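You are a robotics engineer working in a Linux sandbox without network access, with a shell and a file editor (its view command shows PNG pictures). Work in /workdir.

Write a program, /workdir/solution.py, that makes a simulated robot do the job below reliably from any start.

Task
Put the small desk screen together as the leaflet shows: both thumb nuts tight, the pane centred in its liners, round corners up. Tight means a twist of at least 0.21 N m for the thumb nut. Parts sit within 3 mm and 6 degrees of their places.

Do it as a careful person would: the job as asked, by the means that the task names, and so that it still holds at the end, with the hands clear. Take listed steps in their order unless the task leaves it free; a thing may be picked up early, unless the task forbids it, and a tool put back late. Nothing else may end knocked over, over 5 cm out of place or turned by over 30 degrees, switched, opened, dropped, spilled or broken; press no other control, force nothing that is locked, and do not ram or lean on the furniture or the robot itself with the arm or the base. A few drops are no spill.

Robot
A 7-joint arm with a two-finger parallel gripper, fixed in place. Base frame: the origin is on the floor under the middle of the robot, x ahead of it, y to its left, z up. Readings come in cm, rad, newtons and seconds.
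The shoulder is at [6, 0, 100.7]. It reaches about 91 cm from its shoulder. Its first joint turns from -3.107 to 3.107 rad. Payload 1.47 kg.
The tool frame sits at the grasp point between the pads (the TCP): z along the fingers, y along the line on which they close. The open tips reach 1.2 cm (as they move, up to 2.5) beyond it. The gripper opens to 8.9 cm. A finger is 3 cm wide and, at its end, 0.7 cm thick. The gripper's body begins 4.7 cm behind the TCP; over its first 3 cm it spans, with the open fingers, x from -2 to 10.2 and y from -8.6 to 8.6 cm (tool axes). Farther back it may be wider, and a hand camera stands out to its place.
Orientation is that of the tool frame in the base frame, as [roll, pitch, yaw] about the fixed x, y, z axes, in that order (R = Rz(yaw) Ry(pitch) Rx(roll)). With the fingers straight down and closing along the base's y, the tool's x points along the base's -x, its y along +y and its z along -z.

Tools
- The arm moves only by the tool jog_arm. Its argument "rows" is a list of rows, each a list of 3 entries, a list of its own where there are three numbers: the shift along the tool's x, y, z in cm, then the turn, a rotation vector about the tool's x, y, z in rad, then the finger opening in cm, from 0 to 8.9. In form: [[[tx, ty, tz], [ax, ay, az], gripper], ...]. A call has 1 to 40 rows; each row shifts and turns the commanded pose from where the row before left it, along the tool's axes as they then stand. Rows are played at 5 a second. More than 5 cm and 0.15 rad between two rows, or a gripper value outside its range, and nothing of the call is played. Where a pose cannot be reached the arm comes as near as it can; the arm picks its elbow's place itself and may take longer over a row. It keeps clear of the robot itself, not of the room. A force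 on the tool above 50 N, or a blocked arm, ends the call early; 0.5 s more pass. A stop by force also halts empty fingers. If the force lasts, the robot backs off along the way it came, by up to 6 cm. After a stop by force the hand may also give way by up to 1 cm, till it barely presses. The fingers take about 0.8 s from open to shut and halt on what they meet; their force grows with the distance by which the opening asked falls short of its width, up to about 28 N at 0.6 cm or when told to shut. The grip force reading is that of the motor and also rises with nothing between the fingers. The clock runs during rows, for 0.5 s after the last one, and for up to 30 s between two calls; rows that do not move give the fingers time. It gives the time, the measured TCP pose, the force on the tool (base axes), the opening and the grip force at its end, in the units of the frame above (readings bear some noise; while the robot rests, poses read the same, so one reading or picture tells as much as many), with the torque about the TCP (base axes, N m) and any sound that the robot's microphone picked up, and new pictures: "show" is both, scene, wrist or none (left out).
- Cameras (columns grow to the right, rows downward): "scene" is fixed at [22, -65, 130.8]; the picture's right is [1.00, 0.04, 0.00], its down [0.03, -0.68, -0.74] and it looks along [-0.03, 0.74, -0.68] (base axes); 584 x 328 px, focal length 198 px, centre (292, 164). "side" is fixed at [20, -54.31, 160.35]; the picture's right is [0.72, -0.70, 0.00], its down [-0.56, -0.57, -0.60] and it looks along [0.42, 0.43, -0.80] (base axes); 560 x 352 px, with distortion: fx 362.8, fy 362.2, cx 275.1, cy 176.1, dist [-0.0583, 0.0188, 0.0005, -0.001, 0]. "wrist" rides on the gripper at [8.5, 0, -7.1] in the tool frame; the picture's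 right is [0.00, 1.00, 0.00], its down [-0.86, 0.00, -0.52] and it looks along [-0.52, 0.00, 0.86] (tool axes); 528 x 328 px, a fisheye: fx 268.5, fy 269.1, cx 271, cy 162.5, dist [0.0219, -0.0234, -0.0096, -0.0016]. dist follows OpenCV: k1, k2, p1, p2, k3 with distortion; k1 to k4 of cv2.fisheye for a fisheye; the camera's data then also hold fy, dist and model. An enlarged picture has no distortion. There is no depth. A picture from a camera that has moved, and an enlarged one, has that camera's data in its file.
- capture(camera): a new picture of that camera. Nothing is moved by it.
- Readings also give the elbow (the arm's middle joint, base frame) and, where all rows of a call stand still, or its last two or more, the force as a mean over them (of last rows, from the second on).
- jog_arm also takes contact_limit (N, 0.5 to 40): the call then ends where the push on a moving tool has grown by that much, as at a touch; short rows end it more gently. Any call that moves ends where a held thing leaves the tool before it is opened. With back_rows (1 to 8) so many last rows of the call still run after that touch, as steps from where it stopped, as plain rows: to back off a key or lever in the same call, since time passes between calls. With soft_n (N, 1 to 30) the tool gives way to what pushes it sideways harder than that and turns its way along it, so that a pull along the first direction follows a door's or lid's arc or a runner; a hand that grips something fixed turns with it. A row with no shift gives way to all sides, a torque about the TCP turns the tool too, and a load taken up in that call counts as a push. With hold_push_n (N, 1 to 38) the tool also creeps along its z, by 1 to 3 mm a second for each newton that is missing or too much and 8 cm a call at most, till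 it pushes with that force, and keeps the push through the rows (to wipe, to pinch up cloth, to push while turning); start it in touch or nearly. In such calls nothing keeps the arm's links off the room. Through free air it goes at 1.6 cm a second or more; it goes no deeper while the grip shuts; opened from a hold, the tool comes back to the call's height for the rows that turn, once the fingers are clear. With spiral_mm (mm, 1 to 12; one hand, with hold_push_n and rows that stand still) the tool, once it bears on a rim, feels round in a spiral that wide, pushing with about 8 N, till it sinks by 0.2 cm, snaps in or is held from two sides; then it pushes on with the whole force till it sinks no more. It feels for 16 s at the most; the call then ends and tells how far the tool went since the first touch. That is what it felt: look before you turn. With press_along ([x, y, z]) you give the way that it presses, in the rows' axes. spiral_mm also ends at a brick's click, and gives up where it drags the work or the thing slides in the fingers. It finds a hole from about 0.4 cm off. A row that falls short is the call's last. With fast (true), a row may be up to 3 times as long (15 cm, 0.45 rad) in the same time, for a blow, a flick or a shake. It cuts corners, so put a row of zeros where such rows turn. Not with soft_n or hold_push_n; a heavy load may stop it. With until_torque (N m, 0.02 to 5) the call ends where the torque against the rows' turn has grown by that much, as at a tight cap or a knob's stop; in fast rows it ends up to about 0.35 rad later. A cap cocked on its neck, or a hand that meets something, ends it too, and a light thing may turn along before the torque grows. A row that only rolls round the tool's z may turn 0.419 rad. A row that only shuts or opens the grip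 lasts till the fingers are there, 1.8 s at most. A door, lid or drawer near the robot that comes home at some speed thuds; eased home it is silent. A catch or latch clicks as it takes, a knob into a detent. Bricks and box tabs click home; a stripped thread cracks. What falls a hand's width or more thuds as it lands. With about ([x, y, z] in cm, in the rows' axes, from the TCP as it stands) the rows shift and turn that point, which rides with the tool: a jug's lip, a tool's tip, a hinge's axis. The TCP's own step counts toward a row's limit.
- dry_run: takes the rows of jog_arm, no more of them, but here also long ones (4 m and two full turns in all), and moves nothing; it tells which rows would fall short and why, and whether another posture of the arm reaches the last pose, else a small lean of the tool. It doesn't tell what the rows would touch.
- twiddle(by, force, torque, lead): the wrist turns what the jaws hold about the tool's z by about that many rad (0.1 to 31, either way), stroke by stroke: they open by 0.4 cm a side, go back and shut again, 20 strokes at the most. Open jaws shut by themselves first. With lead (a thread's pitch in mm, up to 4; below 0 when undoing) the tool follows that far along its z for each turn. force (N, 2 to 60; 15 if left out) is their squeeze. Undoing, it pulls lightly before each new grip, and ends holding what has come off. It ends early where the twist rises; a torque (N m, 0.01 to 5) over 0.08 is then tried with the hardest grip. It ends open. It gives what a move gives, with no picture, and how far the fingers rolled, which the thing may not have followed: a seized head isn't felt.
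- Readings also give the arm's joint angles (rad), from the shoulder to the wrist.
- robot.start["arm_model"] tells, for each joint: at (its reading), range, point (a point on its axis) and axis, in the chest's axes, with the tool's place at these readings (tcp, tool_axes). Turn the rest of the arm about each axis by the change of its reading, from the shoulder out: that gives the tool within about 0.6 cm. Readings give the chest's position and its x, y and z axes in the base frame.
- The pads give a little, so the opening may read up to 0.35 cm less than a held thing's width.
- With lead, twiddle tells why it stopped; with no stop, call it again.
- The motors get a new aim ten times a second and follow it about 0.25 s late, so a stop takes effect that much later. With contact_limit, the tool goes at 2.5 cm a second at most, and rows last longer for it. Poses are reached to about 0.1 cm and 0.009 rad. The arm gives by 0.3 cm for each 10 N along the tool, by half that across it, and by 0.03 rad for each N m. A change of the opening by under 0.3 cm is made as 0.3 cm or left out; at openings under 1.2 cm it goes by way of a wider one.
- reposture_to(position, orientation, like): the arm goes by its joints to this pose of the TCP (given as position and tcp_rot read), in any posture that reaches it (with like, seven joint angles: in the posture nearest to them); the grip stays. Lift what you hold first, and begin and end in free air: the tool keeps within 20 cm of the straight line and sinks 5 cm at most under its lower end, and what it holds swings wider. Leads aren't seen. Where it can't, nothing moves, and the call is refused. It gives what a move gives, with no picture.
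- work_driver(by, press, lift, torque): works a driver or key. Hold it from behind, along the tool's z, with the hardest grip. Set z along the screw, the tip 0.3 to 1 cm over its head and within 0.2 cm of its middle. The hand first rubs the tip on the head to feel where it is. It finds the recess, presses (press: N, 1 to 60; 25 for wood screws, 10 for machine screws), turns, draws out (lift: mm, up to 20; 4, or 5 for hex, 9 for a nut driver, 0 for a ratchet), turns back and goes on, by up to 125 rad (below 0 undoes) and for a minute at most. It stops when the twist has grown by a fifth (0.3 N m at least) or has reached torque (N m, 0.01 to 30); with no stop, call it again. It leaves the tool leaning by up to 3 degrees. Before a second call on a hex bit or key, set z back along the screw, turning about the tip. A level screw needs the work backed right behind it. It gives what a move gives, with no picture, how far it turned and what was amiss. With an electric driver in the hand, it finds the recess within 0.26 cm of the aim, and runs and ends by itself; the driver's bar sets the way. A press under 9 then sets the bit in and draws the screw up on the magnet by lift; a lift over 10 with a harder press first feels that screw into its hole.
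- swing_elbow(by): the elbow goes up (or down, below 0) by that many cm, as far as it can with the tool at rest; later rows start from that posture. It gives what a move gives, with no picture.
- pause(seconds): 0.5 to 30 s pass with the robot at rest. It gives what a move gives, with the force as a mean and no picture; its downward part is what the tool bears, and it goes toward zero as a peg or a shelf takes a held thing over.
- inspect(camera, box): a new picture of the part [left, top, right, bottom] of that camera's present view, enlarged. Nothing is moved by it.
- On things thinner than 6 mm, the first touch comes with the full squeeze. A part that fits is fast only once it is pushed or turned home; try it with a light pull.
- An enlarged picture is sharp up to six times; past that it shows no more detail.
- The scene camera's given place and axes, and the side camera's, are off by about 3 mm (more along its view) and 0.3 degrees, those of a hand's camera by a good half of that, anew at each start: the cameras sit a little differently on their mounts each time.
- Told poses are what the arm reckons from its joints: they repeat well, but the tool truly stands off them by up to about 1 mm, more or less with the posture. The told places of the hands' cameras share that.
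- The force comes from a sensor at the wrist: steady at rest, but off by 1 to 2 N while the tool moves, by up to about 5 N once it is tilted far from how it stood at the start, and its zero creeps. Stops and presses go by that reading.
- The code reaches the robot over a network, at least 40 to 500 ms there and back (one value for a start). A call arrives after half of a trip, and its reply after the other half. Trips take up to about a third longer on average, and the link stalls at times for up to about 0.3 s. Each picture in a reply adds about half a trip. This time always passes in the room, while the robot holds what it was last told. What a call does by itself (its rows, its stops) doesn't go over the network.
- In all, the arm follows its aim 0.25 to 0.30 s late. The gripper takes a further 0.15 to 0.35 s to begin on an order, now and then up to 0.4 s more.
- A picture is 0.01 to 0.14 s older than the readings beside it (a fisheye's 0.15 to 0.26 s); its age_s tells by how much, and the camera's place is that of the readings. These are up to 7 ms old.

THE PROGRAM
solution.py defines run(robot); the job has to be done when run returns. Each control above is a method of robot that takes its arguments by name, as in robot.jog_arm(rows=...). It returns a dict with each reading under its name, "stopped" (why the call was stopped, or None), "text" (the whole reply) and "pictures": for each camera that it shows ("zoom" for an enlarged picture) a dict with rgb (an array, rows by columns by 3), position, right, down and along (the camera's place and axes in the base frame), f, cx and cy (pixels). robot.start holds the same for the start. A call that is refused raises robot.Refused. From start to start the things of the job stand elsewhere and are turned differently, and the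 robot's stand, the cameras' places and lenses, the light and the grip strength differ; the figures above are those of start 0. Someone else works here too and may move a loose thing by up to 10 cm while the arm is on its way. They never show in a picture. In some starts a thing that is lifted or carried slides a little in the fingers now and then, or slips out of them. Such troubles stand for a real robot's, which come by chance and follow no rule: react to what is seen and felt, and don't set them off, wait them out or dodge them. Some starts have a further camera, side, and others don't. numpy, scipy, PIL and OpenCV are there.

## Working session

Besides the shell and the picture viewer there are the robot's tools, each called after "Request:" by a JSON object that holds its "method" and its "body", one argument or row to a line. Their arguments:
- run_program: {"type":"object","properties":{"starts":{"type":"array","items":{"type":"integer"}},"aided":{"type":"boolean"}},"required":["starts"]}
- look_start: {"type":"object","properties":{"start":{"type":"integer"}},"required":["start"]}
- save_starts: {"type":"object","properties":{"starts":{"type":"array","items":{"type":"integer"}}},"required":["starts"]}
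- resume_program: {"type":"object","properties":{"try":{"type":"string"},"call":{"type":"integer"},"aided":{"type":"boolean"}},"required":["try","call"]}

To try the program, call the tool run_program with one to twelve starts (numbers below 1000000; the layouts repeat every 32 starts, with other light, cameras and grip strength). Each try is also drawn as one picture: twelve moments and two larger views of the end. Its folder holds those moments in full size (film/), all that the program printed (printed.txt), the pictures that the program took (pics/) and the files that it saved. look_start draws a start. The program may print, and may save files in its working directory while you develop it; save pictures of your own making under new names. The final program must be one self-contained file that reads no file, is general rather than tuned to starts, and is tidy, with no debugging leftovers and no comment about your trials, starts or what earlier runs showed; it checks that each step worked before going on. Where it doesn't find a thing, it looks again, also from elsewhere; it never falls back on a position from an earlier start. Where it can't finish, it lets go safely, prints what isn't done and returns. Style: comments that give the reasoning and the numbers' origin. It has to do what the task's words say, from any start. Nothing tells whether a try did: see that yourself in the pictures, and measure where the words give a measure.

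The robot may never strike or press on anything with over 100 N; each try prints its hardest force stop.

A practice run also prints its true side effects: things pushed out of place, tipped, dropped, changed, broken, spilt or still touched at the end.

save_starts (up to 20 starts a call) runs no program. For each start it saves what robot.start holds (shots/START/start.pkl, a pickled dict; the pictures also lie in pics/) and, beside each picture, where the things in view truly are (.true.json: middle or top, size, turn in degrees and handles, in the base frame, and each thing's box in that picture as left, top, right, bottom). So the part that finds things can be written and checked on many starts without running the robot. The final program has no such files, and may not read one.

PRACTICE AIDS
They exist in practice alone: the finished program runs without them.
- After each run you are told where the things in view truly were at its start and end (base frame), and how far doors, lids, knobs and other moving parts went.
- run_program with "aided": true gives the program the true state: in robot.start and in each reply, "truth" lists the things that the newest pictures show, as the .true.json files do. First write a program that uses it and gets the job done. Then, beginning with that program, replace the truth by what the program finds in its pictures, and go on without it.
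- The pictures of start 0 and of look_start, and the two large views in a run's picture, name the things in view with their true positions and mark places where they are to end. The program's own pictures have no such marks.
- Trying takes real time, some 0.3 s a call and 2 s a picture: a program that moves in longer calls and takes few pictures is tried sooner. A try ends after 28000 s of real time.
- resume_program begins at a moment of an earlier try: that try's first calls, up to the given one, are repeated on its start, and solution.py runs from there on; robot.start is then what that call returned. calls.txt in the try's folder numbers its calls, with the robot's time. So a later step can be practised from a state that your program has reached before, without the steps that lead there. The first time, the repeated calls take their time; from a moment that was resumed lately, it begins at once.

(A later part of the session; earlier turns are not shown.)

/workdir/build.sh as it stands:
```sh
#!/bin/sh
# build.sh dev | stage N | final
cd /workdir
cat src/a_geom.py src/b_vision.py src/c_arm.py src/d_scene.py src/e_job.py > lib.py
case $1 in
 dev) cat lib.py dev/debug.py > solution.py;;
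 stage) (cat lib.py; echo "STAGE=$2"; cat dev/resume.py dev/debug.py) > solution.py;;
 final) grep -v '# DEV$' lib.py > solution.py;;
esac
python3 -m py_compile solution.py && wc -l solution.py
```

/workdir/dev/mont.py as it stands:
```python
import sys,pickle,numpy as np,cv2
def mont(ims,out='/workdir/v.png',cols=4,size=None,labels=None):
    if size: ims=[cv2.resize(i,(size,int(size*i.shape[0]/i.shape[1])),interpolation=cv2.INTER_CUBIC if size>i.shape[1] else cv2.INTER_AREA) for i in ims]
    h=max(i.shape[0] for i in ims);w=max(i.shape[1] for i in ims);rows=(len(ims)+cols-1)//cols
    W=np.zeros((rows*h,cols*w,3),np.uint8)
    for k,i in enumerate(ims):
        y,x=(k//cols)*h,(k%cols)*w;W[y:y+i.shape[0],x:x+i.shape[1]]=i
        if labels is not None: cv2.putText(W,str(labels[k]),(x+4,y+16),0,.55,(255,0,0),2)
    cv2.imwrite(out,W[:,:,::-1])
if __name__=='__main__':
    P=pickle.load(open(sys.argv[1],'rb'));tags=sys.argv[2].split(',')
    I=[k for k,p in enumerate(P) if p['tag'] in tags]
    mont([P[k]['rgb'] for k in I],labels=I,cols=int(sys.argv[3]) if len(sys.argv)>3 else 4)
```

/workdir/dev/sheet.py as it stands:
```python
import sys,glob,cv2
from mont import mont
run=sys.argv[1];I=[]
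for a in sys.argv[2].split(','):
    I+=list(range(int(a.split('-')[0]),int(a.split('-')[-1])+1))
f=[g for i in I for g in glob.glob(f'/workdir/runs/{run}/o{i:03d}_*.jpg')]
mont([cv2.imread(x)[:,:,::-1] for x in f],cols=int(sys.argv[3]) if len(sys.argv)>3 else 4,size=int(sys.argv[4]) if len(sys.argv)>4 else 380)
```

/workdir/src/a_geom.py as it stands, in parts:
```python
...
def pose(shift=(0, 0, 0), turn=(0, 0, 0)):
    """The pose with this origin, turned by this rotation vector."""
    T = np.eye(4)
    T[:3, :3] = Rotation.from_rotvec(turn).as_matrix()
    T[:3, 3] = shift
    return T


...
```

```bash
cd /workdir && cat src/e_job.py; cat dev/debug.py dev/resume.py lg.sh
```

```text
# ------------------------------------------------------------------ the job

HELD = np.array([0.5, 0.25, 0.5, 0.008, 0.15, 0.008])
POCKET = pose((0, SLOT_Y, SLOT_FLOOR))
PANE_HOME = pose((0, STUD_Y + SLOT_Y, PLATE_TOP + SLOT_FLOOR + LINER_FLOOR))
THREAD, PITCH, TIGHT = 0.75, 0.125, 0.3
QUARTER = np.pi / 2


class Job:
    def __init__(self, robot):
        self.robot = robot
        self.arm = Arm(robot)
        self.scene = Scene(self.arm)
        self.width = 0.0

    @property
    def hold(self):
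        """The tool's pose in the frame of the part that it holds."""
        return self.scene.load.pose

    def reachable(self, tool, lift):
        return min(self.arm.spare(tool), self.arm.spare(raised(tool, lift))) > 0.7

    # ---- taking a part

    def check_hold(self):
        """Measures how the part sits in the fingers."""
        arm, load = self.arm, self.scene.load
        shape, T = load.shape, arm.tool @ inv(load.pose)
        if abs(arm.width - self.width) > 0.4:
            raise Trouble("the %s is not between the fingers" % shape.name)
        picture = arm.picture(carry(arm.tool, box(-4, 9, -4, 4, -1, 3)) if shape is PANE else shape.frame(T, 0.9))
        axes = abs(load.pose[:3, :3])
        slack = np.r_[axes @ HELD[:3], axes @ HELD[3:]]
        if shape is PANE:
            slack[0] = 0.01
        starts = [arm.tool @ pose((0, 0, 1.5), (0, a, 0)) @ pose((0, 0, -1.5)) @ inv(load.pose)
                  for a in (-0.2, -0.1, 0, 0.1, 0.2)]
        fit = locate(shape, starts, [picture], grid(T[:3, :3].T, 1.8 * slack[:3], 0.15), 0.15, slack,
                     pivot=carry(load.pose, (0, 0, 1.5)))
        show('held', picture, (shape, fit))  # DEV
        if fit.share < 0.6:
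            raise Trouble("the %s is not seen in the fingers" % shape.name)
        d = inv(load.pose) @ inv(fit.pose) @ picture.tool; log('   in hand change', d[:3, 3], np.degrees(rotvec(d)))  # DEV
        load.pose = inv(fit.pose) @ picture.tool

    def fetch(self, shape, grasps, width, clear):
        """Takes a loose part. `grasps` are (cost, tool pose in the part's frame) pairs."""
        arm, scene = self.arm, self.scene
        opening = width + 1.2
        for _ in range(6):
            thing = scene.next_loose(shape)
            options = [(cost + 2 * max(0, 0.6 - scene.room(thing.pose @ G, opening, thing))
                        + 0.05 * abs(np.cos(arm.wind(thing.pose @ G) / 2)), k)
                       for k, (cost, G) in enumerate(grasps) if self.reachable(thing.pose @ G, clear + 1)]
            if not options:
                raise Trouble("the %s cannot be reached" % shape.name)
            G = grasps[min(options)[1]][1]
            arm.opening = opening
            scene.travel(raised(thing.pose @ G, clear))
            picture = scene.picture(shape.frame(thing.pose, 1.5))
            slack = (1, 1, 0.15, 0.004, 0.004, 0.001 if shape is NUT else 0.2)
            starts = turned(shape, thing.pose, [0] if shape is NUT else [-0.1, 0, 0.1])
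            fit = locate(shape, starts, [picture], grid(LEVEL, (1, 1), 0.2), 0.2, slack)
            show(shape.name, picture, (shape, fit))  # DEV
            if fit.share > SURE:
                break
            scene.loose = []
        else:
            raise Trouble("the %s was not where it had been seen" % shape.name)
        scene.loose.remove(thing)
        self.take(shape, fit.pose, G, width, clear)

    def take(self, shape, T, G, width, clear):
        arm = self.arm
        arm.move(raised(T @ G, clear))
        arm.move(T @ G, guard=6)
        arm.grip(0)
        self.width, self.scene.load = width, Thing(shape, inv(T) @ arm.tool)
        self.check_hold()

    def let_go(self, rise):
        arm = self.arm
        arm.grip(self.width + 1.0)
        self.scene.load = None
        goal = raised(arm.aim, rise)
        while arm.spare(goal) < 0.3:
            goal = raised(goal, -0.3)
        arm.move(goal)

    # ---- putting a part in

    def two_views(self, hover, aside, points, blockers=()):
        """Pictures of a place from both sides of a hovering pose, with the hand turned as it will
        be when it puts the part in: the camera's error is then the same for part and place."""
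        pictures = []
        for side in (1, -1):
            T = hover @ pose((0, side * aside, 0))
            while self.arm.spare(T) < 0.4:
                T = T @ pose((0, -0.3 * side, 0))
            if pictures:
                self.arm.move(T)
            else:
                self.scene.travel(T)
            pictures.append(self.scene.picture(points, blockers))
        return pictures

    def measure(self, shape, T, pictures, pivot, span=0.6, turn=0.03, least=SURE):
        fit = locate(shape, [T], pictures, grid(LEVEL, (span, span), 0.15), 0.15,
                     (span, span, 0.3, 0.004, 0.004, turn), pivot=pivot)
        for picture in pictures: show('at_' + shape.name, picture, (shape, fit))  # DEV
        log('   vs expected', ps(inv(T) @ fit.pose))  # DEV
        if fit.share < least:
            raise Trouble("the %s is not where it was" % shape.name)
        return fit.pose

    def lower(self, home, entry, push, within):
        """Lowers the held part to `home`; it begins to engage `entry` cm above it."""
        arm = self.arm
        self.check_hold()
        goal = home @ self.hold
        arm.move(raised(goal, arm.aim[2, 3] - goal[2, 3]))
        arm.settle(raised(goal, entry + 0.6), inv(self.hold)[:3, 3])
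        arm.feel(DOWN * (entry + 1.0), 4, 0.15)
        log('TOUCH left', arm.tool[2, 3] - goal[2, 3])  # DEV
        if arm.tool[2, 3] - goal[2, 3] > within:
            arm.spiral(push, 3)
            log('SPIRAL left', arm.tool[:3, 3] - goal[:3, 3])  # DEV
        if arm.tool[2, 3] - goal[2, 3] > within:
            raise Trouble("the %s does not go in" % self.scene.load.shape.name)

    def check_place(self, shape, home, picture, slide=0.3):
        """How a part that was let go sits, against its `home`."""
        starts = [raised(home, h) for h in np.arange(-0.15, 1.6, 0.15)]
        slack = (0.3, 0.3, 1, 0.02, 0.02, 0.001 if shape is NUT else 0.05)
        fit = locate(shape, starts, [picture], grid(LEVEL, (slide, slide), 0.15), 0.15, slack)
        show('placed', picture, (shape, fit))  # DEV
        off = inv(home) @ fit.pose
        log('   PLACED off', ps(off))  # DEV
        if fit.share < 0.6:
            raise Trouble("the %s is not seen in its place" % shape.name)
        return off

    # ---- the leaflet's steps

    def mount_clamp(self, seat):
        arm, scene = self.arm, self.scene
        if not scene.load:
            grasps = [(abs(t), grasp((0, 5.7, 1.5), -QUARTER, 3.3, t)) for t in np.arange(-0.2, 0.5, 0.02)]
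            self.fetch(CLAMP, [g for g in grasps if self.reachable(scene.plate @ seat @ g[1], 3.7)], 3.3, 6)
        place = scene.plate @ seat
        pictures = self.two_views(raised(place @ self.hold, 3.5), 3.5, carry(place, box(-4, 4, -3, 9, 0, 3)))
        scene.plate = self.measure(PLATE, scene.plate, pictures, carry(seat, 2 * UP))
        home = scene.plate @ seat
        self.lower(home, STUD_TOP, 8, 0.5)
        self.let_go(6.5)
        off = self.check_place(CLAMP, home, scene.picture(CLAMP.frame(home, 1)))
        if norm(off[:3, 3]) > 0.3 or norm(rotvec(off)) > 0.04:
            raise Trouble("the clamp does not lie flat between its ribs")
        scene.mounted.append((CLAMP, seat))

    def lean_in(self, T, side, lift):
        """The least tilt toward the robot, about a part's origin, that brings a tool pose in reach."""
        axis = pose(turn=UP * self.arm.bearing(T))[:3, 1]
        for tilt in np.arange(0, 0.1, 0.005):
            leaned = pose(T[:3, 3], -axis * tilt) @ pose(-T[:3, 3]) @ T @ side
            if self.reachable(leaned, lift):
                break
        return leaned

    def mount_nut(self, seat):
        arm, scene = self.arm, self.scene
        if not scene.load:
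            self.fetch(NUT, [(abs(t), grasp((0, 0, 0.6), a, 2.8, t)) for a in np.arange(12) * np.pi / 6
                             for t in (0, 0.1, 0.2)], 2.8, 3.5)
        clamp = scene.plate @ seat
        side = -QUARTER if clamp[0, 1] > 0 else QUARTER
        scene.load.pose = pose(turn=UP * (side - np.arctan2(self.hold[1, 0], self.hold[0, 0]))) @ self.hold
        hover = raised(clamp @ self.hold, 7.2)
        while arm.spare(hover) < 1.0:
            hover = pose((-0.3, 0, 0)) @ hover
        pictures = self.two_views(hover, 3, carry(clamp, box(-3.5, 3.5, -3, 3, 0, 2.5)))
        clamp = self.measure(CLAMP, clamp, pictures, (0, 0, 1), least=0.55)
        for picture in pictures:
            picture.blockers.append((CLAMP, raised(clamp, -0.25)))
        stud = self.measure(STUD, clamp, pictures, (0, 0, 2), 0.15, 0.001, least=0.55)
        home = raised(stud, FLANGE + THREAD)
        tilted = self.lean_in(home, self.hold, 1.6)
        self.lower(tilted @ inv(self.hold), STUD_TOP - FLANGE - THREAD, 5, 0.3)
        axis = flat(*carry(arm.tool, (0, 0, fingertip(2.8) + 0.6))[:2], home[2, 3], 0)
        self.let_go(0)
        self.screw_down(axis)
        arm.move(raised(arm.aim, 3.5))
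        home = raised(clamp, FLANGE)
        off = self.check_place(NUT, home, scene.picture(NUT.frame(home, 1.5), [(CLAMP, raised(clamp, -0.25))]), 0.45)
        if off[2, 3] > 0.3:
            raise Trouble("the thumb nut is not down on its clamp")
        scene.mounted.append((NUT, seat @ pose(UP * FLANGE)))

    def screw_down(self, axis):
        """Turns a nut until it is tight; `axis` is its pose where the thread begins."""
        arm = self.arm
        stroke, rolled = 1.8, 0.0
        bearing = arm.bearing(axis)
        wind = stroke + 0.3 if arm.wind(arm.tool) < np.pi else 2 * np.pi - 0.3
        while rolled < 2 * THREAD / PITCH * 2 * np.pi:
            sunk = min(THREAD, rolled / (2 * np.pi) * PITCH)
            G = grasp((0, 0, NUT_TOP - 0.6), bearing + np.pi + wind, 2.8)
            arm.opening = 3.8
            arm.move(self.lean_in(raised(axis, -sunk), G, 0), wind=wind)
            reply = arm.note(self.robot.twiddle(by=stroke, lead=10 * PITCH, torque=TIGHT))
            arm.aim = arm.tool.copy()
            if "twist at the wrist rose" in reply["text"]:
                arm.opening = 3.8
                return
            rolled += stroke
        raise Trouble("the thumb nut does not get tight")

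    def mount_liner(self, seat):
        arm, scene = self.arm, self.scene
        home = scene.plate @ seat @ POCKET
        side = -QUARTER if home[0, 1] > 0 else QUARTER
        if not scene.load:
            tilt = next((t for t in np.arange(0, 0.4, 0.02)
                         if self.reachable(home @ grasp((0, 0, 3.8), side, 2.2, t), 4.8)), 0.4)
            self.fetch(LINER, [(t - tilt, grasp((0, 0, 3.8 + 1.3 * t), a, 2.2, t)) for a in (-QUARTER, QUARTER)
                               for t in tilt + np.arange(0, 0.2, 0.04)], 2.2, 3.5)
        if self.hold[1, 0] * side < 0:
            scene.load.pose = pose(turn=UP * np.pi) @ self.hold
        clamp = scene.plate @ seat
        pictures = self.two_views(raised(home @ self.hold, 5.2), 3.2, carry(clamp, box(-2.5, 2.5, 2, 8.5, 1, 7)),
                                  [(NUT, raised(clamp, FLANGE))])
        clamp = self.measure(CLAMP, clamp, pictures, (0, SLOT_Y, 6), least=0.6)
        home = clamp @ POCKET
        self.lower(home, CLAMP_TOP - SLOT_FLOOR, 12, 0.4)
        self.let_go(3)
        off = self.check_place(LINER, home, scene.picture(LINER.frame(home, 1.5), [(CLAMP, clamp)]))
        if off[2, 3] > 0.2:
            raise Trouble("the liner is not down in its clamp")
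        scene.mounted.append((LINER, seat @ POCKET))

    def pane_grasps(self):
        """Grasps on the middle of the top edge, as deep as the hand's body allows."""
        for tilt in np.arange(0, 0.9, 0.04):
            body = carry(grasp((0, 0, 0), 0, 0.6, tilt), BODY.corners)[:, 2].min()
            depth = min(body - 1.2, 5.0)
            for side in (0, np.pi):
                back = min(depth, 2.0) * np.tan(tilt) * np.cos(side)
                yield tilt, grasp((-back, 0, PANE_TOP - depth), side, 0.6, tilt)

    def pane_turn(self, G):
        """The pane's home for a grasp: of its two ways round, the one that is easier to reach."""
        homes = [self.scene.plate @ PANE_HOME @ pose(turn=UP * a) for a in (0, np.pi)]
        return max(homes, key=lambda home: self.arm.spare(raised(home @ G, 5)))

    def take_pane(self, T, lift):
        arm, scene = self.arm, self.scene
        options = [(tilt, k, G) for k, (tilt, G) in enumerate(self.pane_grasps())
                   if self.reachable(T @ G, lift) and self.reachable(self.pane_turn(G) @ G, 5)]
        if not options:
            raise Trouble("the pane cannot be reached")
        G = min(options)[2]
        clear = PANE_TOP + 1 - carry(G, fingers(3.5).corners)[:, 2].min()
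        arm.opening = 3.5
        above = raised(T @ G, clear)
        scene.travel(above @ pose((0, 2.5, 0)) if arm.spare(above @ pose((0, 2.5, 0))) > 0.4 else above @ pose((0, -2.5, 0)))
        picture = scene.picture()
        fit = locate(PANE, turned(PANE, T, (-0.02, 0, 0.02)), [picture], grid(T[:3, :2].T, (0.5, 0.6), 0.2), 0.2,
                     (0.3, 0.5, 0.1, 0.02, 0.004, 0.03))
        show('pane_near', picture, (PANE, fit))  # DEV
        log('   vs expected', ps(inv(T) @ fit.pose), 'tilt', min(options)[0])  # DEV
        if fit.share < 0.5:
            raise Trouble("the pane is not where it was")
        T = T @ pose((0, 0, 0))
        scene.pane = None
        self.take(PANE, fit.pose, G, 0.6, clear)

    def mount_pane(self, _):
        arm, scene = self.arm, self.scene
        if not scene.load:
            fit = scene.confirm(PANE, scene.pane.pose)
            if fit.share < SURE:
                fit.pose, = scene.find_big(PANE)
            self.take_pane(fit.pose, 6)
            arm.move(raised(arm.aim, 5), guard=15)
            arm.note(self.robot.pause(seconds=1))  # DEV
            self.check_hold()
        home = self.pane_turn(self.hold)
        holders = joined("assembly", scene.mounted)
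        hover = raised(home @ self.hold, 6.5)
        inward = [T for T in (arm.aim, hover)]
        for k, T in enumerate(inward):
            T = raised(T, hover[2, 3] - T[2, 3])
            T[:2, 3] -= (T[:2, 3] - arm.shoulder[:2]) * max(0, 1 - 48 / norm(T[:2, 3] - arm.shoulder[:2]))
            inward[k] = T
        arm.move(inward[1], via=inward[:1])
        while arm.spare(hover) < 0.8:
            hover = pose((-0.3, 0, 0)) @ hover
        pictures = self.two_views(hover, 4.5, holders.frame(scene.plate, 1))
        scene.plate = self.measure(holders, scene.plate, pictures, (0, 2.4, 7), least=0.5)
        home = self.pane_turn(self.hold)
        self.lower(home, LINER_TOP - LINER_FLOOR, 12, 0.8)
        self.let_go(7)
        for _ in range(4):
            scene.pane = Thing(PANE, home)
            arm.opening = OPEN
            scene.view(carry(home, (0, 0, 5)), 36, scene.facing(home), 0.8)
            picture = scene.picture(np.vstack([PANE.frame(home, 2), PLATE.frame(scene.plate, 1)]))
            picture.blockers.append((holders, scene.plate))
            fit = locate(PANE, [home], [picture], grid(home[:3, [0, 2]].T, (3, 1), 0.3), 0.3, (3, 0.2, 0.5, 0.02, 0.03, 0.01))
            picture.blockers[-1] = (PANE, fit.pose)
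            plate = self.measure(scene.assembly(), scene.plate, [picture], (0, 2.4, 3), least=0.5)
            show('pane_in', picture, (PANE, fit))  # DEV
            off = inv(home) @ scene.plate @ inv(plate) @ fit.pose
            log('   PANE off', ps(off), np.degrees(rotvec(off)))  # DEV
            break

    def recover(self):
        arm, scene = self.arm, self.scene
        raise Trouble("no recovery yet")

    def carry_out(self, step, seat):
        for attempt in range(5):
            try:
                return step(seat)
            except Trouble as trouble:
                print("Trouble: %s" % trouble)
                self.recover()


def run(robot):
    job = Job(robot)
    job.scene.survey()
    for step in (job.mount_clamp, job.mount_nut, job.mount_liner):
        for seat in SEATS:
            job.carry_out(step, seat)
    job.carry_out(job.mount_pane, None)


# ---- development hooks
import pickle,sys
np.set_printoptions(precision=2,suppress=True,linewidth=220)
PICS=[];VERBOSE=globals().get("VERBOSE",True)
def ps(T): return f"{T[:3,3].round(2).tolist()} yaw {np.degrees(heading(T)):.1f} lean {np.degrees(lean(T)):.1f}"
def log(*a): print(*[round(float(x),2) if isinstance(x,float) else x for x in a],flush=True)
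class Spy:
    def __init__(s,r):
        s.r=r;s.start=r.start;s.Refused=r.Refused;s.n=0
        if 'arm_model' not in r.start or 'wrist' not in r.start.get('pictures',{}):
            s.start=dict(r.start);s.start.update(r.pause(seconds=.5));s.start['pictures']=r.capture(camera='wrist')['pictures']
            s.start['arm_model']={'at': [1.13481, -0.281, -0.54751, 2.07258, -0.15062, 1.31476, -2.49826], 'range': [[-3.05433, 3.05433], [-2.02458, 2.05949], [-3.05433, 3.05433], [-0.05236, 3.15905], [-3.05433, 3.05433], [-1.65806, 3.10669], [-3.05433, 3.05433]], 'point': [[6.0, 0.0, 0.0], [6.0, 0.0, 0.0], [2.57, -7.37, 28.15], [6.87, -4.62, 29.39], [35.62, 15.5, 28.09], [35.62, 15.5, 28.09], [41.69, 20.04, 18.38]], 'axis': [[0.0, 0.0, 1.0], [-0.9065, 0.4223, 0.0], [-0.1171, -0.2514, 0.9608], [-0.5627, 0.8139, 0.1444], [0.7738, 0.5801, -0.2545], [-0.6, 0.8, -0.0008], [-0.0006, -0.0014, -1.0]], 'slides': [False, False, False, False, False, False, False], 'tcp': [41.69, 20.02, 3.4], 'tool_axes': [[-1.0, -0.0003, 0.0006], [-0.0003, 1.0, -0.0014], [-0.0006, -0.0014, -1.0]]}
    def __getattr__(s,name):
        f=getattr(s.r,name)
        def call(**k):
            s.n+=1;o=f(**k)
            if VERBOSE and "position" in o and name not in('capture','inspect'):
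                extra=[x for x in o['text'].split('\n') if not x.startswith(('t:','position','tcp_rot','wrist_','width','grip_f','joint','elbow','chest'))]
                opt={a:b for a,b in k.items() if a not in('rows','like','position','orientation')}
                if name!='jog_arm' or opt or extra and 'mean force' not in extra[0] or VERBOSE>1: print(f"  #{s.n} {name[:4]} n={len(k.get('rows',[]))} {opt or ''} t={o['t']} p={o['position']} F={o['wrist_force']} T={o['wrist_torque']} w={o['width']} g={o['grip_force']} q3,7={o['joint angles'][2]:.1f},{o['joint angles'][6]:.1f}",extra or '',flush=True)
            return o
        return call
def overlay(pic,items,text=''):
    im=pic.tone.clip(0,255).astype(np.uint8).copy()
    for k,(shape,T) in enumerate(items):
        for u in pic.edges(shape,T)[1]: cv2.circle(im,(int(u[0]*16),int(u[1]*16)),12,[(255,0,0),(0,200,0),(0,80,255)][k%3],-1,cv2.LINE_AA,4)
    cv2.putText(im,text,(3,im.shape[0]-6),0,.5,(255,0,255),2)
    return im
NAMES={}
def show(tag,pic,*fits):
    n=len(PICS)
    PICS.append(dict(tag=tag,data=pic.data,tool=getattr(pic,'tool',None),width=getattr(pic,'width',None),fits=[(s.name,f.pose,f.share,f.count) for s,f in fits],blockers=[(s.name,T) for s,T in pic.blockers]))
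    cv2.imwrite(f'o{n:03d}_{tag}.jpg',overlay(pic,[(s,f.pose) for s,f in fits],f'{n} {tag} '+' '.join(f'{f.share:.2f}' for s,f in fits))[:,:,::-1])
    for s,f in fits: log(f'FIT {n} {tag} {s.name} {ps(f.pose)} share {f.share:.2f} n {f.count}')
_run=run
def run(robot):
    sys.stdout=open('log.txt','w')
    try: _run(Spy(robot))
    except Exception:
        import traceback;traceback.print_exc(file=sys.stdout)
    finally: pickle.dump(PICS,open('pics.pkl','wb'))

def run(robot):
    job = Job(robot); scene = job.scene
    scene.mounted = [(sh, seat @ T) for sh, T in ((CLAMP, np.eye(4)), (NUT, pose(UP * FLANGE)), (LINER, POCKET)) for seat in SEATS][:STAGE]
    scene.plate, scene.tray, pane = scene.find_big(scene.assembly(), TRAY, PANE)
    scene.pane = Thing(PANE, pane)
    for step, seat in ([(st, seat) for st in (job.mount_clamp, job.mount_nut, job.mount_liner) for seat in SEATS] + [(job.mount_pane, None)])[STAGE:]:
        job.carry_out(step, seat)
#!/bin/sh
sed 's/the force on the tool changed by as much.*got/contact/; s/q3,7=/q/; s/; the commanded pose is now the measured one//' /workdir/runs/$1/log.txt | cut -c1-${2:-200} | grep -v '^ *File\|~~~\|\^^^'
```

```bash
cd /workdir && ./build.sh stage 6 && tail -8 runs/013_start2/calls.txt | cut -c1-200
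```

```text
1188 solution.py
197 657.4 s jog_arm
198 657.6 s inspect
199 659.4 s jog_arm
200 660.5 s jog_arm
201 660.7 s inspect
202 662.9 s jog_arm
203 669.2 s jog_arm
204 669.5 s capture
```

Request:
{"method": "resume_program", "body": {
  "try": "013_start2",
  "call": 204,
  "aided": true
}}

```text
start 2: the program ran to its end; ended at 670 s after 0 calls; force stops 0; side effects: none; picture: runs/014_start2/film.png
truly, at the start (base frame, cm): screen foot plate middle [58.7, -11.1, 76.5], turned -81.0 degrees; screen clamp middle [66.1, 31.5, 78.6], turned -83.0 degrees; clamp liner middle [56.0, 33.6, 77.6], turned -77.0 degrees; screen clamp middle [66.2, 22.5, 78.6], turned -94.0 degrees; clamp liner middle [56.1, 28.6, 77.6], turned -109.0 degrees; frosted pane middle [61.2, -40.3, 84.7], turned -1.0 degrees; thumb nut middle [56.2, 23.1, 76.2], turned -89.0 degrees; thumb nut middle [56.3, 17.9, 76.2], turned -89.0 degrees; parts tray middle [62.7, 25.7, 75.5], turned -89.0 degrees
truly, at the end (base frame, cm): screen foot plate middle [58.6, -11.2, 76.5], turned -81.0 degrees; screen clamp middle [60.1, -21.1, 79.0], turned -81.0 degrees; clamp liner middle [59.4, -0.9, 80.8], turned -81.0 degrees; screen clamp middle [56.9, -1.3, 79.0], turned -81.0 degrees; clamp liner middle [62.6, -20.7, 80.8], turned 99.0 degrees; frosted pane middle [61.2, -40.3, 84.7], turned -1.0 degrees; thumb nut middle [53.6, -1.8, 77.4], turned -34.0 degrees; thumb nut middle [56.8, -21.6, 77.4], turned 69.0 degrees; spray head middle [96.6, -38.6, 88.4], turned -71.0 degrees; spray trigger middle [97.6, -41.5, 96.0], turned to -0.0 degrees (shut 0.0, open 19.0); spray nozzle middle [98.3, -43.7, 99.5], turned to 0.0 degrees (shut 0.0, open 90.0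); leaflet middle [87.0, -4.5, 88.3], turned -90.0 degrees; spray bottle middle [96.4, -38.1, 85.0], turned -71.0 degrees; pane stand middle [61.2, -40.3, 77.2], turned -91.0 degrees
truly, parts that move: spray trigger turns from 0 (shut) to 19 (open) degrees: -0 at the start, -0 to -0 on the way, -0 at the end; spray nozzle turns from 0 (shut) to 90 (open) degrees: 0 at the start, 0 to 0 on the way, 0 at the end
```

```bash
cd /workdir && cat runs/014_start2/log.txt | tail -20
```

```text
                                    ~~~~~~~~~~~~~~^^^^^^^^^^^^^^^^^^^^^^^^^^^^^^
  File "solution.py", line 734, in find_big
    for target, wide in self.sweep():
                        ~~~~~~~~~~^^
  File "solution.py", line 728, in sweep
    self.view(target, 42)
    ~~~~~~~~~^^^^^^^^^^^^
  File "solution.py", line 718, in view
    self.travel(camera @ inv(arm.mount))
    ~~~~~~~~~~~^^^^^^^^^^^^^^^^^^^^^^^^^
  File "solution.py", line 696, in travel
    if min(self.room(T, arm.width) for T in arm.path(via[1], 3.5, wind)) > 1.0:
       ~~~^^^^^^^^^^^^^^^^^^^^^^^^^^^^^^^^^^^^^^^^^^^^^^^^^^^^^^^^^^^^^^
  File "solution.py", line 696, in <genexpr>
    if min(self.room(T, arm.width) for T in arm.path(via[1], 3.5, wind)) > 1.0:
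           ~~~~~~~~~^^^^^^^^^^^^^^
  File "solution.py", line 668, in room
    things += [(shape, self.plate @ T) for shape, T in self.mounted]
                       ~~~~~~~~~~~^~~
ValueError: matmul: Input operand 0 does not have enough dimensions (has 0, gufunc core with signature (n?,k),(k,m?)->(n?,m?) requires 1)
```

```bash
cd /workdir && python3 - <<'E'
s=open('dev/resume.py').read()
s=s.replace("    scene.plate, scene.tray","    scene.plate = pose((0,0,-100))\n    scene.plate, scene.tray")
open('dev/resume.py','w').write(s)
E
./build.sh stage 6
```

```text
1189 solution.py
```

Request:
{"method": "resume_program", "body": {
  "try": "013_start2",
  "call": 204,
  "aided": true
}}

```text
start 2: the program ran to its end; ended at 792 s after 50 calls; force stops 0; side effects: none; picture: runs/015_start2/film.png
truly, at the start (base frame, cm): screen foot plate middle [58.7, -11.1, 76.5], turned -81.0 degrees; screen clamp middle [66.1, 31.5, 78.6], turned -83.0 degrees; clamp liner middle [56.0, 33.6, 77.6], turned -77.0 degrees; screen clamp middle [66.2, 22.5, 78.6], turned -94.0 degrees; clamp liner middle [56.1, 28.6, 77.6], turned -109.0 degrees; frosted pane middle [61.2, -40.3, 84.7], turned -1.0 degrees; thumb nut middle [56.2, 23.1, 76.2], turned -89.0 degrees; thumb nut middle [56.3, 17.9, 76.2], turned -89.0 degrees; parts tray middle [62.7, 25.7, 75.5], turned -89.0 degrees
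truly, at the end (base frame, cm): screen foot plate middle [58.6, -11.2, 76.5], turned -81.0 degrees; screen clamp middle [60.1, -21.1, 79.0], turned -81.0 degrees; clamp liner middle [59.4, -0.9, 80.8], turned -81.0 degrees; screen clamp middle [56.9, -1.3, 79.0], turned -81.0 degrees; clamp liner middle [62.6, -20.7, 80.8], turned 99.0 degrees; frosted pane middle [61.1, -11.8, 87.5], turned -81.0 degrees; thumb nut middle [53.6, -1.8, 77.4], turned -34.0 degrees; thumb nut middle [56.8, -21.6, 77.4], turned 69.0 degrees; pane stand middle [61.2, -40.3, 77.2], turned -91.0 degrees
truly, parts that move: spray trigger turns from 0 (shut) to 19 (open) degrees: -0 at the start, -0 to -0 on the way, -0 at the end; spray nozzle turns from 0 (shut) to 90 (open) degrees: 0 at the start, 0 to 0 on the way, 0 at the end
```

```bash
cd /workdir && ./lg.sh $(ls runs | tail -1) 230
```

```text
FIT 0 foot plate foot plate [58.94, -11.23, 75.11] yaw -81.1 lean 0.0 share 0.88 n 1541
FIT 1 foot plate foot plate [58.88, -11.3, 75.13] yaw -81.0 lean 0.1 share 0.92 n 1585
FIT 2 tray tray [63.08, 25.83, 74.56] yaw 91.0 lean 0.0 share 0.79 n 211
FIT 3 tray tray [62.63, 26.03, 74.07] yaw 91.1 lean 0.1 share 0.98 n 175
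FIT 4 pane pane [65.08, -10.75, 76.17] yaw 99.0 lean 0.1 share 0.69 n 250
FIT 5 pane pane [64.31, -12.56, 76.44] yaw 98.9 lean 0.0 share 0.38 n 260
FIT 6 pane pane [84.07, -53.5, 76.2] yaw 121.1 lean 0.1 share 0.27 n 122
FIT 7 pane pane [65.14, -12.13, 76.24] yaw 99.0 lean 0.0 share 0.50 n 211
FIT 8 pane pane [68.64, 13.35, 75.82] yaw 1.5 lean 0.2 share 0.48 n 203
FIT 9 pane pane [48.49, 65.83, 76.09] yaw 163.9 lean 0.0 share 0.57 n 220
FIT 10 pane pane [61.4, -40.11, 76.01] yaw -1.0 lean 0.1 share 0.87 n 286
FIT 11 pane pane [61.34, -40.14, 75.94] yaw -0.9 lean 0.2 share 0.98 n 255
FIT 12 pane pane [61.37, -40.18, 75.96] yaw -0.9 lean 0.3 share 0.98 n 255
FIT 13 pane_near pane [60.95, -40.33, 75.96] yaw -0.9 lean 0.3 share 0.84 n 164
   vs expected [-0.42, -0.16, 0.01] yaw -0.0 lean 0.1 tilt 0.0
  #27 jog_ n=13 {'contact_limit': 6} t=750.0 p=[60.9, -40.34, 90.41] F=[0.5, 0.7, -0.5] T=[-0.13, 0.06, -0.01] w=3.48 g=0.0 q0.3,-0.5 
FIT 14 held pane [60.73, -40.45, 76.34] yaw -1.0 lean 0.5 share 1.00 n 36
   in hand change [-0.   -0.07  0.33] [ 0.01  0.68 -0.13]
  #30 jog_ n=11 {'contact_limit': 15} t=755.5 p=[60.88, -40.34, 95.43] F=[0.5, 0.5, -3.9] T=[-0.09, 0.08, -0.01] w=0.61 g=27.7 q0.2,-0.5 
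  #31 paus n=0 {'seconds': 1} t=757.3 p=[60.88, -40.34, 95.44] F=[0.5, 0.5, -4.1] T=[-0.09, 0.08, -0.01] w=0.61 g=27.5 q0.2,-0.5 ['mean force: [0.4, 0.41, -3.81]']
FIT 15 held pane [60.76, -40.49, 81.35] yaw -0.8 lean 0.2 share 1.00 n 36
   in hand change [ 0.05  0.01 -0.07] [ 0.01 -0.4   0.04]
FIT 16 at_assembly assembly [58.58, -11.41, 75.19] yaw -80.8 lean 0.3 share 0.86 n 1422
FIT 17 at_assembly assembly [58.58, -11.41, 75.19] yaw -80.8 lean 0.3 share 0.86 n 1422
   vs expected [0.06, -0.31, 0.06] yaw 0.1 lean 0.1
FIT 18 held pane [65.65, -9.65, 85.54] yaw -81.3 lean 2.0 share 1.00 n 36
   in hand change [0.09 0.01 0.13] [ 0.08  1.87 -0.09]
  #41 jog_ n=5 {'contact_limit': 8} t=771.3 p=[61.13, -11.18, 97.99] F=[0.3, 0.4, -4.1] T=[-0.05, 0.04, 0.01] w=0.61 g=27.3 q0.5,1.3 
  #46 jog_ n=35 {'contact_limit': 4} t=783.7 p=[61.15, -11.11, 93.45] F=[0.3, 0.4, -3.3] T=[-0.02, 0.05, -0.01] w=0.61 g=27.3 q0.5,1.4 ["stopped in row 32: contact"]
TOUCH left 0.48
FIT 19 at_foot plate foot plate [58.47, -11.08, 74.92] yaw -81.0 lean 0.2 share 0.86 n 1308
   vs expected [-0.34, -0.06, -0.26] yaw -0.1 lean 0.1
FIT 20 pane_in pane [61.12, -11.66, 78.7] yaw -80.7 lean 0.4 share 0.97 n 211
   PANE off [0.99, 0.1, 0.03] yaw 0.3 lean 0.6 [0.52 0.28 0.28]
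```

View /workdir/runs/015_start2/film.png

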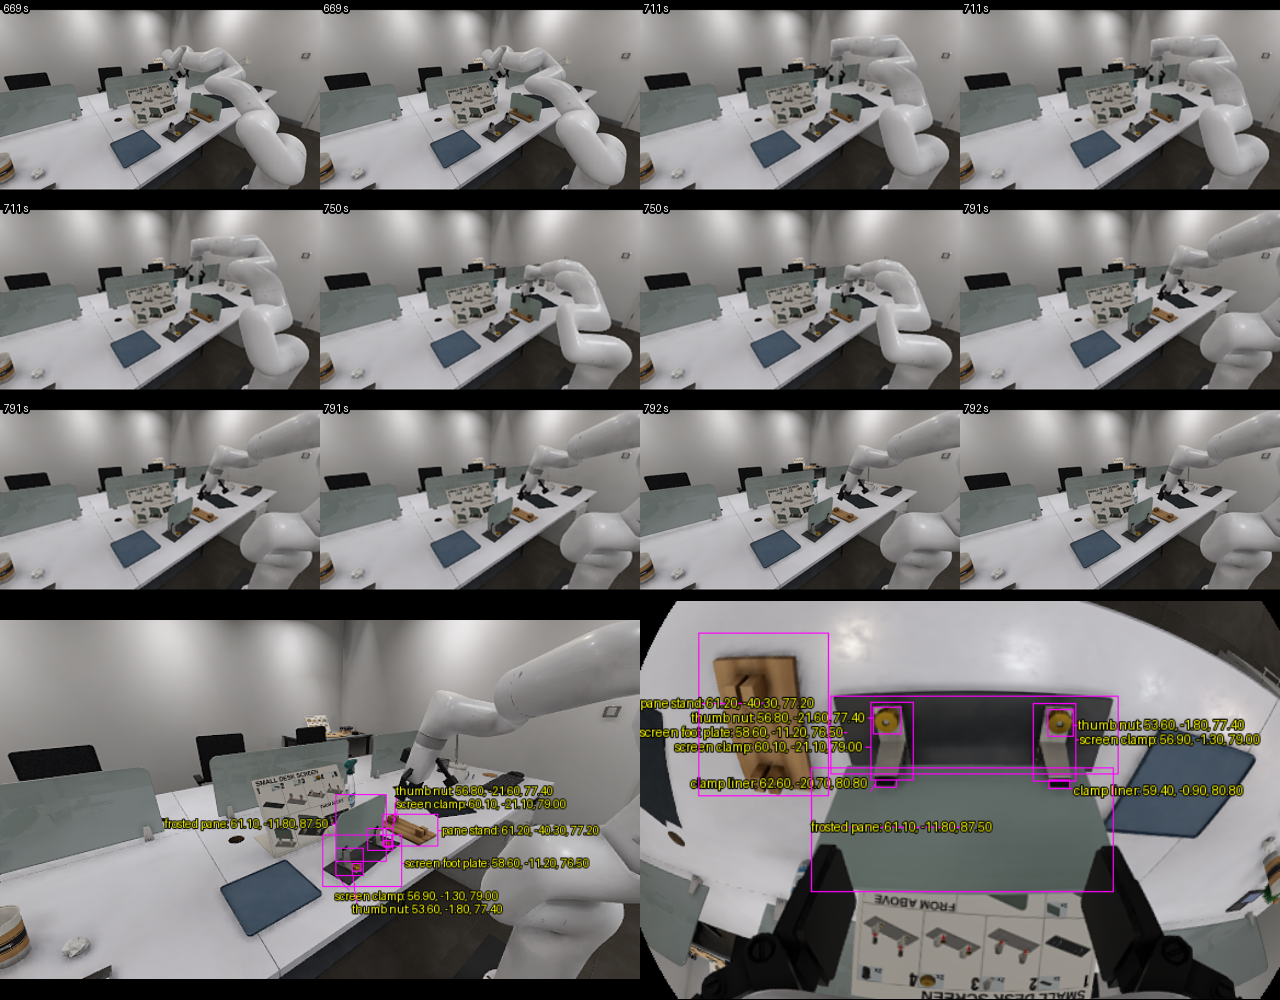

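```bash
cd /workdir && python3 dev/sheet.py 015_start2 11-20 4 400
```

```text
(no output)
```

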